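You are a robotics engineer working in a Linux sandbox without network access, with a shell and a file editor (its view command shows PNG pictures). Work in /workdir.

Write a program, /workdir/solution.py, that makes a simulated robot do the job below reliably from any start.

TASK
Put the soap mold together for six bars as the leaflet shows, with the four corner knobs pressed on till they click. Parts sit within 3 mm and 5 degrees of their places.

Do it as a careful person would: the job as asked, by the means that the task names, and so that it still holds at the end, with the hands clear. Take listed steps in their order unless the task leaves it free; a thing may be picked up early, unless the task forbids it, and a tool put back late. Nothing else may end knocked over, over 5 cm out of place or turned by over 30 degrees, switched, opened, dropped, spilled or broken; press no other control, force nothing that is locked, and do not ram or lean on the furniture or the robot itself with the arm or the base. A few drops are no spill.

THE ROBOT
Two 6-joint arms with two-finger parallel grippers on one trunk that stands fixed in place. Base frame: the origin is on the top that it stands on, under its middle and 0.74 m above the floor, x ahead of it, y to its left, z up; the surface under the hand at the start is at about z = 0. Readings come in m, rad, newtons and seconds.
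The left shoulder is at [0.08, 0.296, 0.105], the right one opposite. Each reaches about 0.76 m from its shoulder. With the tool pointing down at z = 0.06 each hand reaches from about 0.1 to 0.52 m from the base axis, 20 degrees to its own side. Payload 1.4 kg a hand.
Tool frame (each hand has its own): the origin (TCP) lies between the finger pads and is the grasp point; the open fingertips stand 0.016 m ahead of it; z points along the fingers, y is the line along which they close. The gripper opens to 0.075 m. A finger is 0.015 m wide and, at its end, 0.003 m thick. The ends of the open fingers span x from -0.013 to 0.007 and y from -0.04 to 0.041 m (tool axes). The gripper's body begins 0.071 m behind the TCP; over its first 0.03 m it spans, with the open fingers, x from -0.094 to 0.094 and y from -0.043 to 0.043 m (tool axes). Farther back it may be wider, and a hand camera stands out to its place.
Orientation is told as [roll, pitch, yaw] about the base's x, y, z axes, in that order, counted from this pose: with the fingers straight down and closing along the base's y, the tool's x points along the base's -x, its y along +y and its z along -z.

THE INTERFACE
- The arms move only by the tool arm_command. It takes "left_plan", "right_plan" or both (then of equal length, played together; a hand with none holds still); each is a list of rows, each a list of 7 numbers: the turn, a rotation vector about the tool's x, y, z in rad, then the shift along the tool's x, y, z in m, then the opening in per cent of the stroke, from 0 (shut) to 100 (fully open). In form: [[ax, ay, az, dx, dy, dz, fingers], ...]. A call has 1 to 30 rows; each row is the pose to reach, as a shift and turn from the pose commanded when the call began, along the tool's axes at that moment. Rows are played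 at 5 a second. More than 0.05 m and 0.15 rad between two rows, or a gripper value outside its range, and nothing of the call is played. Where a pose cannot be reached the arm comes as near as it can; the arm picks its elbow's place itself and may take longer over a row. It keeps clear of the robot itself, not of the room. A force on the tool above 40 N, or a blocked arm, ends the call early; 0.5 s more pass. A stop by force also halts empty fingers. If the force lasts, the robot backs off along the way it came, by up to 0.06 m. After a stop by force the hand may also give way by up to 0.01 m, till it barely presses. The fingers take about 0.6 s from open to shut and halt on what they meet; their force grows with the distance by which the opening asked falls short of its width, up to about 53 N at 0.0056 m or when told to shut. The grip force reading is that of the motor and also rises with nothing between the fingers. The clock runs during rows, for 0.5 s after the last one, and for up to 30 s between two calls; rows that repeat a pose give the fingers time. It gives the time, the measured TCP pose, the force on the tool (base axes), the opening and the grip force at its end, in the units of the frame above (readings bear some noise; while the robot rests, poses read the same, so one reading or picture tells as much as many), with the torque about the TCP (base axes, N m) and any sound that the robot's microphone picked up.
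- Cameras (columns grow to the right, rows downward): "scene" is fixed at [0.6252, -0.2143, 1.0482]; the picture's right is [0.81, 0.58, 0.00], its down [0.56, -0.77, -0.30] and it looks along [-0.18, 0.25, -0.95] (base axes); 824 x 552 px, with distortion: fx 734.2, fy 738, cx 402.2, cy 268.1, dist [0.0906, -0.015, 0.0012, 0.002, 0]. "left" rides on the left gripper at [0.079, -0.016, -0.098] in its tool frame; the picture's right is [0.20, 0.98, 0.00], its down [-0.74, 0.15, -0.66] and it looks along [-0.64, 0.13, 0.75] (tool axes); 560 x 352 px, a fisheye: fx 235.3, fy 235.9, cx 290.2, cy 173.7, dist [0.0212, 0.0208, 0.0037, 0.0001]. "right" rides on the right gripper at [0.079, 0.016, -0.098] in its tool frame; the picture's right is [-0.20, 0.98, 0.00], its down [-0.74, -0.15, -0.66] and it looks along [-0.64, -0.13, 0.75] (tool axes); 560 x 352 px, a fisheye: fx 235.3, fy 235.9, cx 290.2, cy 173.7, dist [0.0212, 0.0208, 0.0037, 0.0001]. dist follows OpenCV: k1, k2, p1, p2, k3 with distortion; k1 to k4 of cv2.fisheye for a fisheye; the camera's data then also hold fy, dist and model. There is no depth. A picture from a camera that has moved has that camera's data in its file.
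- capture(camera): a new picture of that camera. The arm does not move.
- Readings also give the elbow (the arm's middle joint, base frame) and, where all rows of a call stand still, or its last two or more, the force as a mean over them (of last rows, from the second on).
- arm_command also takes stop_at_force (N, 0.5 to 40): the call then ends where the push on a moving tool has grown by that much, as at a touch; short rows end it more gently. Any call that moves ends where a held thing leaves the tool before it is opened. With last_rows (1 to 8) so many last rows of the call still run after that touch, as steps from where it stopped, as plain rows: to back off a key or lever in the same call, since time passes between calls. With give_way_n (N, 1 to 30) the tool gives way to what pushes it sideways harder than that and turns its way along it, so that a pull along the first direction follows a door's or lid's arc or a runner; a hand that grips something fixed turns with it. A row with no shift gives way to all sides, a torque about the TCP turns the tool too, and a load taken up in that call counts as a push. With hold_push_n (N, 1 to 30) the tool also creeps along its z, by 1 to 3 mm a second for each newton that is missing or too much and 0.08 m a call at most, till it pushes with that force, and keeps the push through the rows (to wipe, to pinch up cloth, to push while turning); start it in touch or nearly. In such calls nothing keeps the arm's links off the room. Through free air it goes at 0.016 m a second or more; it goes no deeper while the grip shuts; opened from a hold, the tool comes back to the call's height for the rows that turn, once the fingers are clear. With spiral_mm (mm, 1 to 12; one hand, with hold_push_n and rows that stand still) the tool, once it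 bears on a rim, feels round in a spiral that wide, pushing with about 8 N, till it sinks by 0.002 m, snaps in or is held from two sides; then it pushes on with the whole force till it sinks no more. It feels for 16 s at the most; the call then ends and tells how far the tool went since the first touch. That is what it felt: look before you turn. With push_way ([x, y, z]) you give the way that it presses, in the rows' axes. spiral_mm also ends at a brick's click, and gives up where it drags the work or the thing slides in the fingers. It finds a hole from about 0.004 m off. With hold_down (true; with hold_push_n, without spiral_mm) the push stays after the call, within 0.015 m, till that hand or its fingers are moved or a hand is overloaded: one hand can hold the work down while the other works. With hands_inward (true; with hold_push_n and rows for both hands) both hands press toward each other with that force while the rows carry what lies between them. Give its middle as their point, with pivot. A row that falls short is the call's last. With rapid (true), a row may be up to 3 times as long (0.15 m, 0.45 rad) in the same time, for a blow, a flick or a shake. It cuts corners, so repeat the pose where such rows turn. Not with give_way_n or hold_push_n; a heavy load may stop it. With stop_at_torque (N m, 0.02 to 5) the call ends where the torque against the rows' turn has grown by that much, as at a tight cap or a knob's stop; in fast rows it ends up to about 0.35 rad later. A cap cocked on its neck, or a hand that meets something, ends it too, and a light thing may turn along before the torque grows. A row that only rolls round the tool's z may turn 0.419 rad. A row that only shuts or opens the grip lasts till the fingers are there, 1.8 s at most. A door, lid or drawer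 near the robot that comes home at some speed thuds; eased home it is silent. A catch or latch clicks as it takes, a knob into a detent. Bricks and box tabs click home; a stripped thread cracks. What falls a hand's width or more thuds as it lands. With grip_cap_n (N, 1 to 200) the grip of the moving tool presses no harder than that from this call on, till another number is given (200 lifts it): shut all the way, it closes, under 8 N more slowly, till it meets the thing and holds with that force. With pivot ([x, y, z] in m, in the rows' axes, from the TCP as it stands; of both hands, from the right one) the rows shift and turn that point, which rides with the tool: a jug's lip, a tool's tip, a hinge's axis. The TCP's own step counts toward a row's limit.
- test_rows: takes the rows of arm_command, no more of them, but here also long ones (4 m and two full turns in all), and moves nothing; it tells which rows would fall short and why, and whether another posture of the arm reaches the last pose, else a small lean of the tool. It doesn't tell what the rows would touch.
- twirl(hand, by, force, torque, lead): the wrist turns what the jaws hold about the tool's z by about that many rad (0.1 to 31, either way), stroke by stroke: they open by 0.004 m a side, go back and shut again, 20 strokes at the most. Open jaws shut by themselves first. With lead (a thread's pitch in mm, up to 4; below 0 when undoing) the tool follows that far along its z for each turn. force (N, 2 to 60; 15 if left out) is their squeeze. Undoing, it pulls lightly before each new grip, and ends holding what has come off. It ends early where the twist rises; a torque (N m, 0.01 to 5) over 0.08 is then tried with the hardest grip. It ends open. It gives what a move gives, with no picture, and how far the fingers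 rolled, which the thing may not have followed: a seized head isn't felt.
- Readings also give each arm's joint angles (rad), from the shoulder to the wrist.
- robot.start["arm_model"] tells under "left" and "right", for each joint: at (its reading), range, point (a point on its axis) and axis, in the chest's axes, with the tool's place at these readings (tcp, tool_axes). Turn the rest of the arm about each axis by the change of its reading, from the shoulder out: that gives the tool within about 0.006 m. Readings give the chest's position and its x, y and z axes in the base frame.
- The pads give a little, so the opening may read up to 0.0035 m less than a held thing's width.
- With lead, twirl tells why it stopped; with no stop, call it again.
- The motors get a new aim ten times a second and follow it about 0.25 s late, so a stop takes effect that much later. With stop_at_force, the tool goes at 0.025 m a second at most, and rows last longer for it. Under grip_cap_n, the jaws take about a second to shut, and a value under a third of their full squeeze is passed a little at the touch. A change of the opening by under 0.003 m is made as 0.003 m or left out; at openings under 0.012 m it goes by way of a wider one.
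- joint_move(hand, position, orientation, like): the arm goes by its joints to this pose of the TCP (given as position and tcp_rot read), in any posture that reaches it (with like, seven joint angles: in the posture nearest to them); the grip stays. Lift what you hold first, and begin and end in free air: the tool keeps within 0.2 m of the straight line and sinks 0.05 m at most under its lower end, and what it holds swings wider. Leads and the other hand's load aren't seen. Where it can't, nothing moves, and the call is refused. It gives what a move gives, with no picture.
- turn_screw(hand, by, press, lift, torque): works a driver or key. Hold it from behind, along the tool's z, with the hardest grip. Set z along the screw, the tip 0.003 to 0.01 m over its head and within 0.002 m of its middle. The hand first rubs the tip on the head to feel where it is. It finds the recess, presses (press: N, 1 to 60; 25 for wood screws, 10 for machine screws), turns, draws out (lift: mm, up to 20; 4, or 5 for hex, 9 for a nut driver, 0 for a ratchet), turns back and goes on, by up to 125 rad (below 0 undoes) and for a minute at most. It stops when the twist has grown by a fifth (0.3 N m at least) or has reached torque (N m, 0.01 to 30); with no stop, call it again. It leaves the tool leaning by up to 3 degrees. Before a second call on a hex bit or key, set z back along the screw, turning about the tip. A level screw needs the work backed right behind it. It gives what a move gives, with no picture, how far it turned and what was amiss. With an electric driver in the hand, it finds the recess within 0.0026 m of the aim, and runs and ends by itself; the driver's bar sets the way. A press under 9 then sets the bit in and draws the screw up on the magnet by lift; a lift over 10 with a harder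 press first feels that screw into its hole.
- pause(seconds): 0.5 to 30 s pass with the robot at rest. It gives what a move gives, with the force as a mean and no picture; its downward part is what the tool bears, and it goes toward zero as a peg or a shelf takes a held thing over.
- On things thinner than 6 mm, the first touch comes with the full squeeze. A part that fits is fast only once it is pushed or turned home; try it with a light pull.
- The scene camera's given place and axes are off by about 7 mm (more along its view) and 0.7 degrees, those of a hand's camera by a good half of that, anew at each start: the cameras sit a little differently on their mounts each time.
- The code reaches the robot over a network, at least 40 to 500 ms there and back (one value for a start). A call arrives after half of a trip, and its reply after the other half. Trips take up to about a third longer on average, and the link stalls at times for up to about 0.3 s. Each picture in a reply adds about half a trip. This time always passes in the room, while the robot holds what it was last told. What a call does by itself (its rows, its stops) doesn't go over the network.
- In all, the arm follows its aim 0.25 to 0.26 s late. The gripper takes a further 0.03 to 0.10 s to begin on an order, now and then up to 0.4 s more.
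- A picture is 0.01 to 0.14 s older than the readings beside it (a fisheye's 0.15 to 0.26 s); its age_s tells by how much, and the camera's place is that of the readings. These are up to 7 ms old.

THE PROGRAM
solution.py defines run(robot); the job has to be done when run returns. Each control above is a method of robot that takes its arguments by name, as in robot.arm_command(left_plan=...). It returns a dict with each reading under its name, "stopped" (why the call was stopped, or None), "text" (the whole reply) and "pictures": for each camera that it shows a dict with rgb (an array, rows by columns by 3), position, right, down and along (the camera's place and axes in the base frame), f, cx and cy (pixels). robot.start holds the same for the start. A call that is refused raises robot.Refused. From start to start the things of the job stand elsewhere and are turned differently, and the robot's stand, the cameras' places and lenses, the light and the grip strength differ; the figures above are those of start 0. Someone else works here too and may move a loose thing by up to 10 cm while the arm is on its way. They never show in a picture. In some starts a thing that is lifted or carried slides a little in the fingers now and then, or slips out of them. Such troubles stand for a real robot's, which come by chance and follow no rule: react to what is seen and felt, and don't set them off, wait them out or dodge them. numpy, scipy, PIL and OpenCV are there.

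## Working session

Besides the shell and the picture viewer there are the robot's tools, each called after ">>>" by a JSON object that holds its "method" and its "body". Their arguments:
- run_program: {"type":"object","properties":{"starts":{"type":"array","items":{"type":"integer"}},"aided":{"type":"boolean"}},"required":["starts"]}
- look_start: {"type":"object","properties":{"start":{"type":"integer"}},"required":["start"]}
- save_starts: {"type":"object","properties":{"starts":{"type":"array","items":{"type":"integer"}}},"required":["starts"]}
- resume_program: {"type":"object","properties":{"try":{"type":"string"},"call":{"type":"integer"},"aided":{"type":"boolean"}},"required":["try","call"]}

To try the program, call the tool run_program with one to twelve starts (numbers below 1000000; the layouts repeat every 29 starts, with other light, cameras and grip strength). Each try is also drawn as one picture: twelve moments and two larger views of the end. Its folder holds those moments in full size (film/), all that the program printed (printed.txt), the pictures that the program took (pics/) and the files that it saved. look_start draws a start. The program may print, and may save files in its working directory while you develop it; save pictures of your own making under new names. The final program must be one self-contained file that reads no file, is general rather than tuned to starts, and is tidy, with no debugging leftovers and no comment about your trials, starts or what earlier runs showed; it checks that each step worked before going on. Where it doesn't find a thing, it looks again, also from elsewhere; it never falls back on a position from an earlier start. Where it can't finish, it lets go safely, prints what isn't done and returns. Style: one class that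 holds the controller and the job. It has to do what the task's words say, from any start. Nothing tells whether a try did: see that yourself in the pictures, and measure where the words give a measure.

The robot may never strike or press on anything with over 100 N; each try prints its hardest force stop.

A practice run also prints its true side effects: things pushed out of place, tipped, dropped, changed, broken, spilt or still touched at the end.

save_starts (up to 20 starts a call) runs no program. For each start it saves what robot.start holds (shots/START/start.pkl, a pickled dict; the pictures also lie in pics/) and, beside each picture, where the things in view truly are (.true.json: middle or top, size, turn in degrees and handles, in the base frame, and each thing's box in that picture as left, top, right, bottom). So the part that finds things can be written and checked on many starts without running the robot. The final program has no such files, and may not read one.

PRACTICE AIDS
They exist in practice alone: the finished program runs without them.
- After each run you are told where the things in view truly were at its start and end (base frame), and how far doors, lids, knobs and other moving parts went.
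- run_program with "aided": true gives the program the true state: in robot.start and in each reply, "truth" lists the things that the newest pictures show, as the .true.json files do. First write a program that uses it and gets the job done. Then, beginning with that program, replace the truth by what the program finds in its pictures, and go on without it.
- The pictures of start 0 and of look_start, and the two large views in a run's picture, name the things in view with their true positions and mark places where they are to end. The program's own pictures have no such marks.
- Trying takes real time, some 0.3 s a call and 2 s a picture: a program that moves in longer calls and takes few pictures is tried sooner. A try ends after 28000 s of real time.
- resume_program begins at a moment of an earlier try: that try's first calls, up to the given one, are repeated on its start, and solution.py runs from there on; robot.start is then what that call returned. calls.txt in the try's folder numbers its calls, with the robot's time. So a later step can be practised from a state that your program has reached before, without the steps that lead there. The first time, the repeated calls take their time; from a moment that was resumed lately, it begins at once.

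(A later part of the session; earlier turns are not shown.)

View /tmp/h534.png

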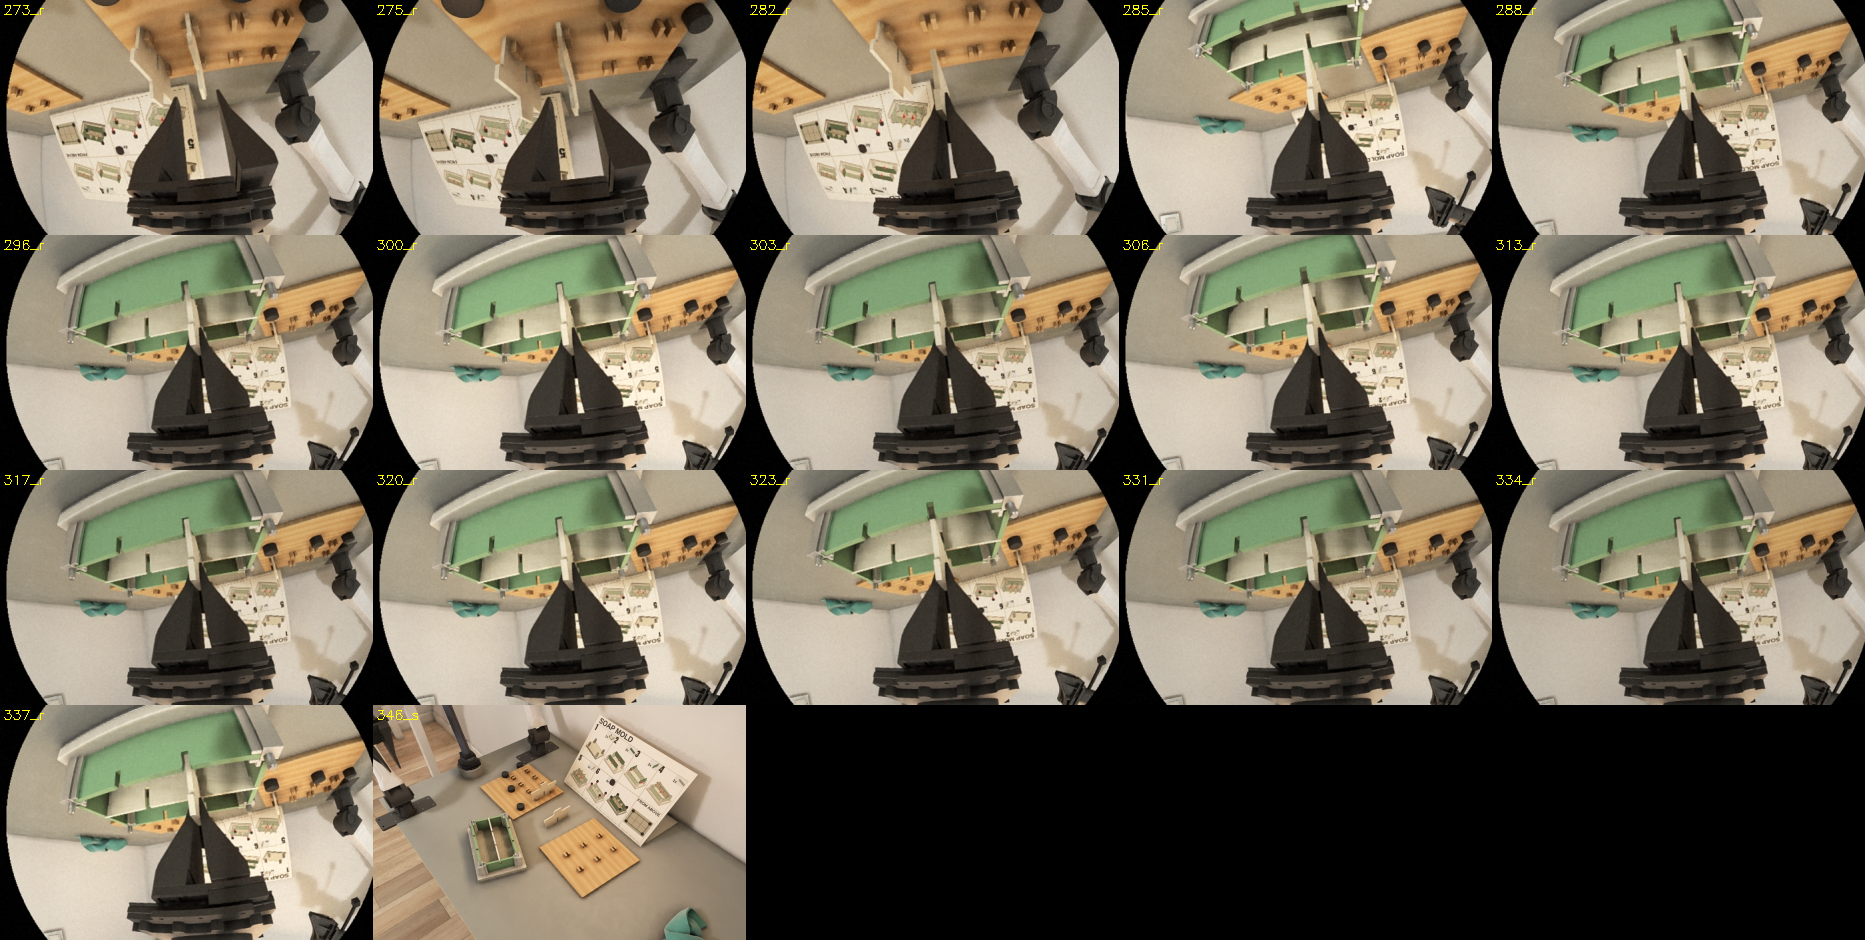

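View /tmp/all0.png

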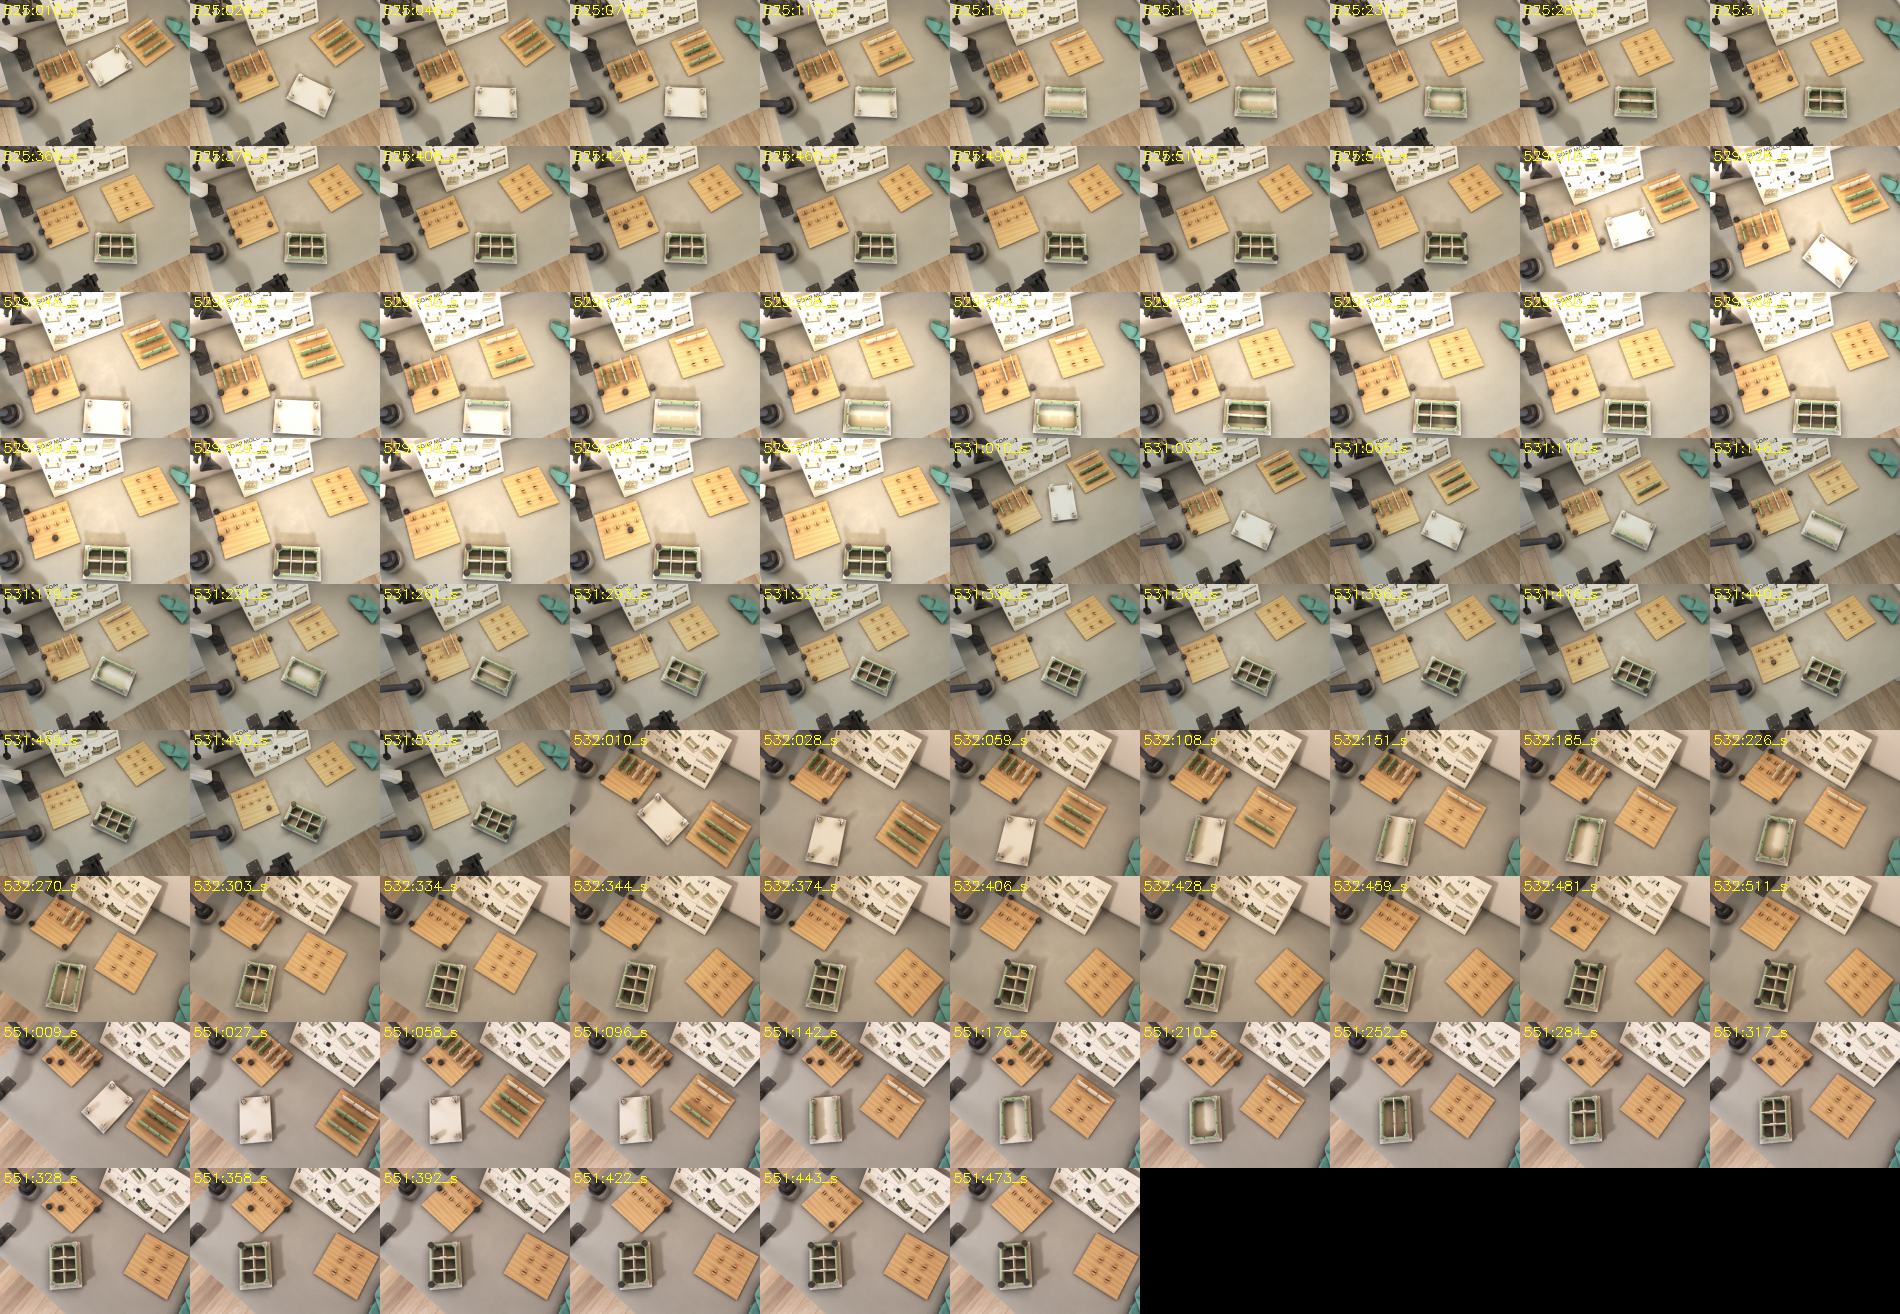

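View /tmp/all1.png

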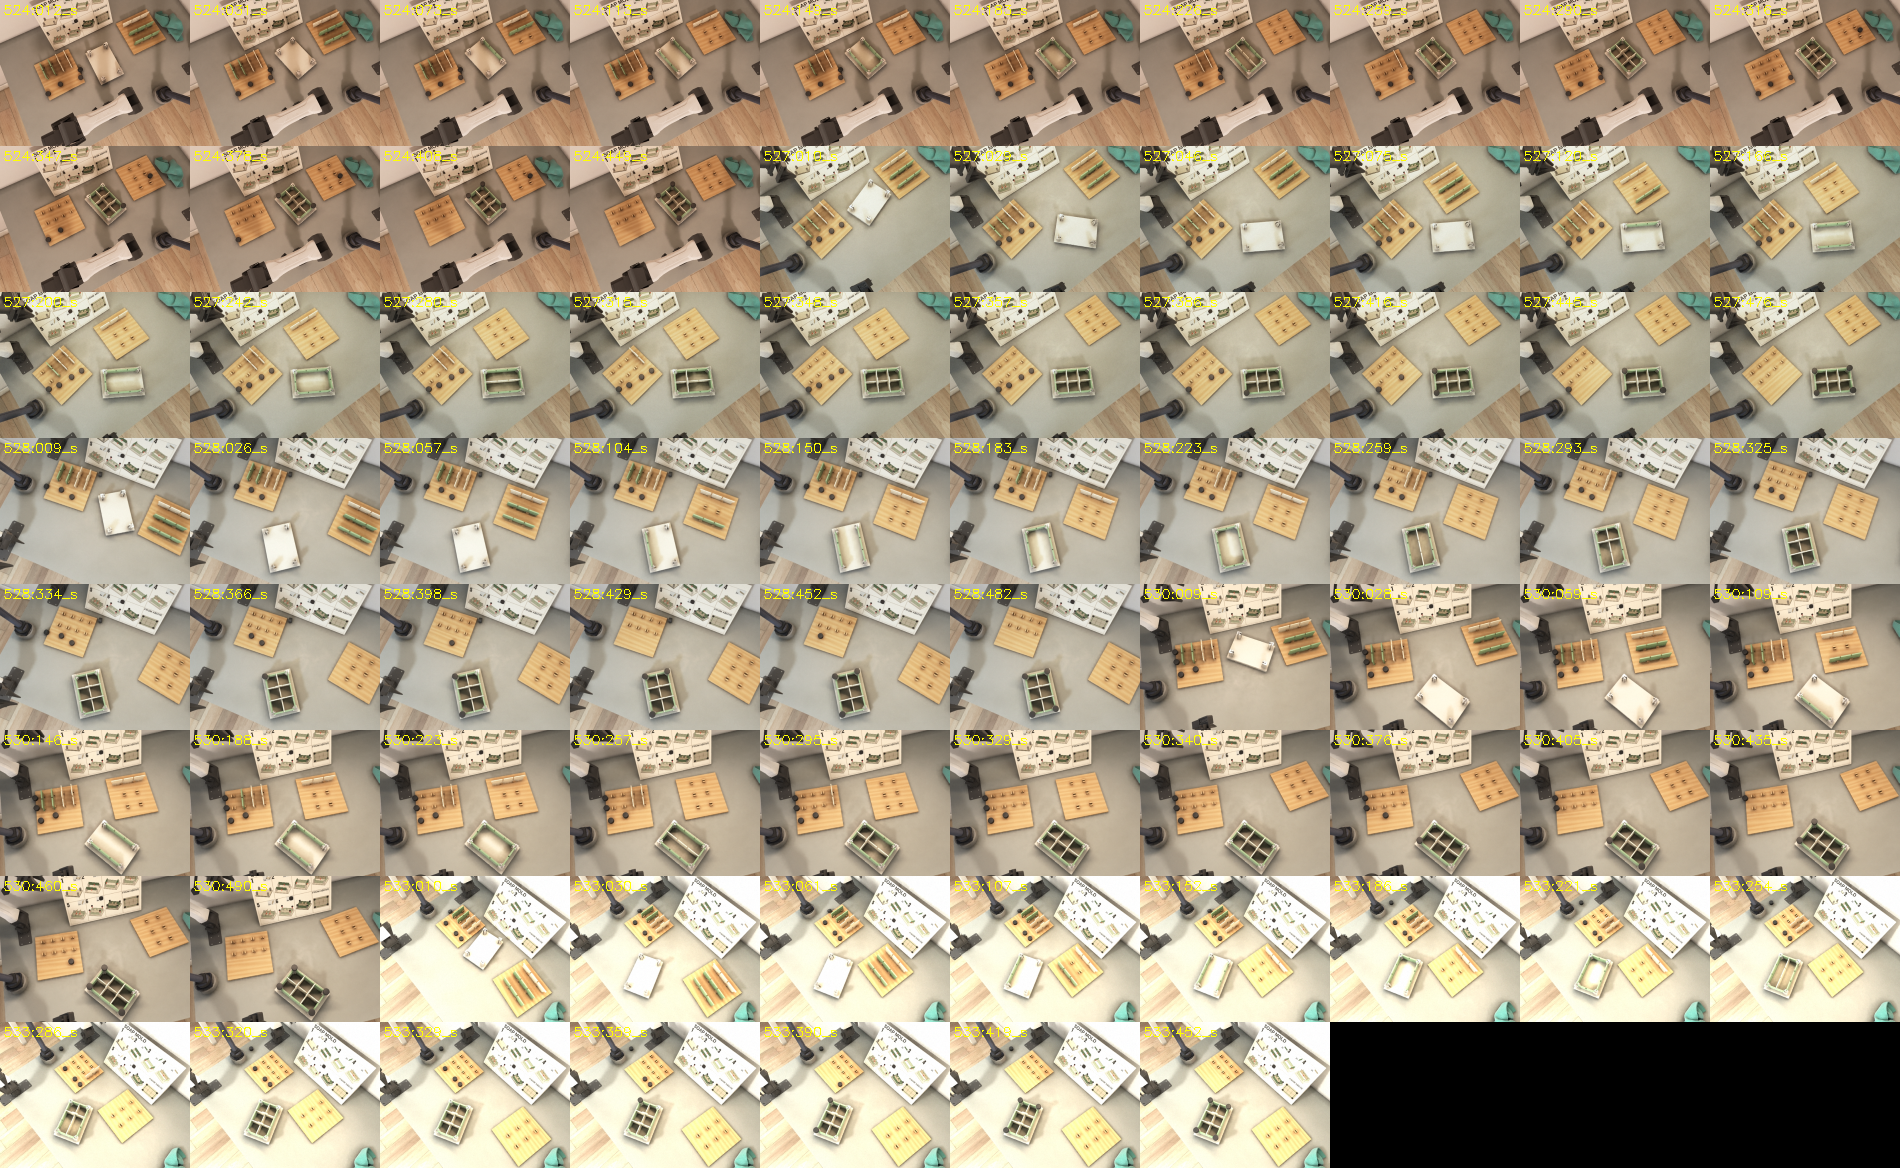

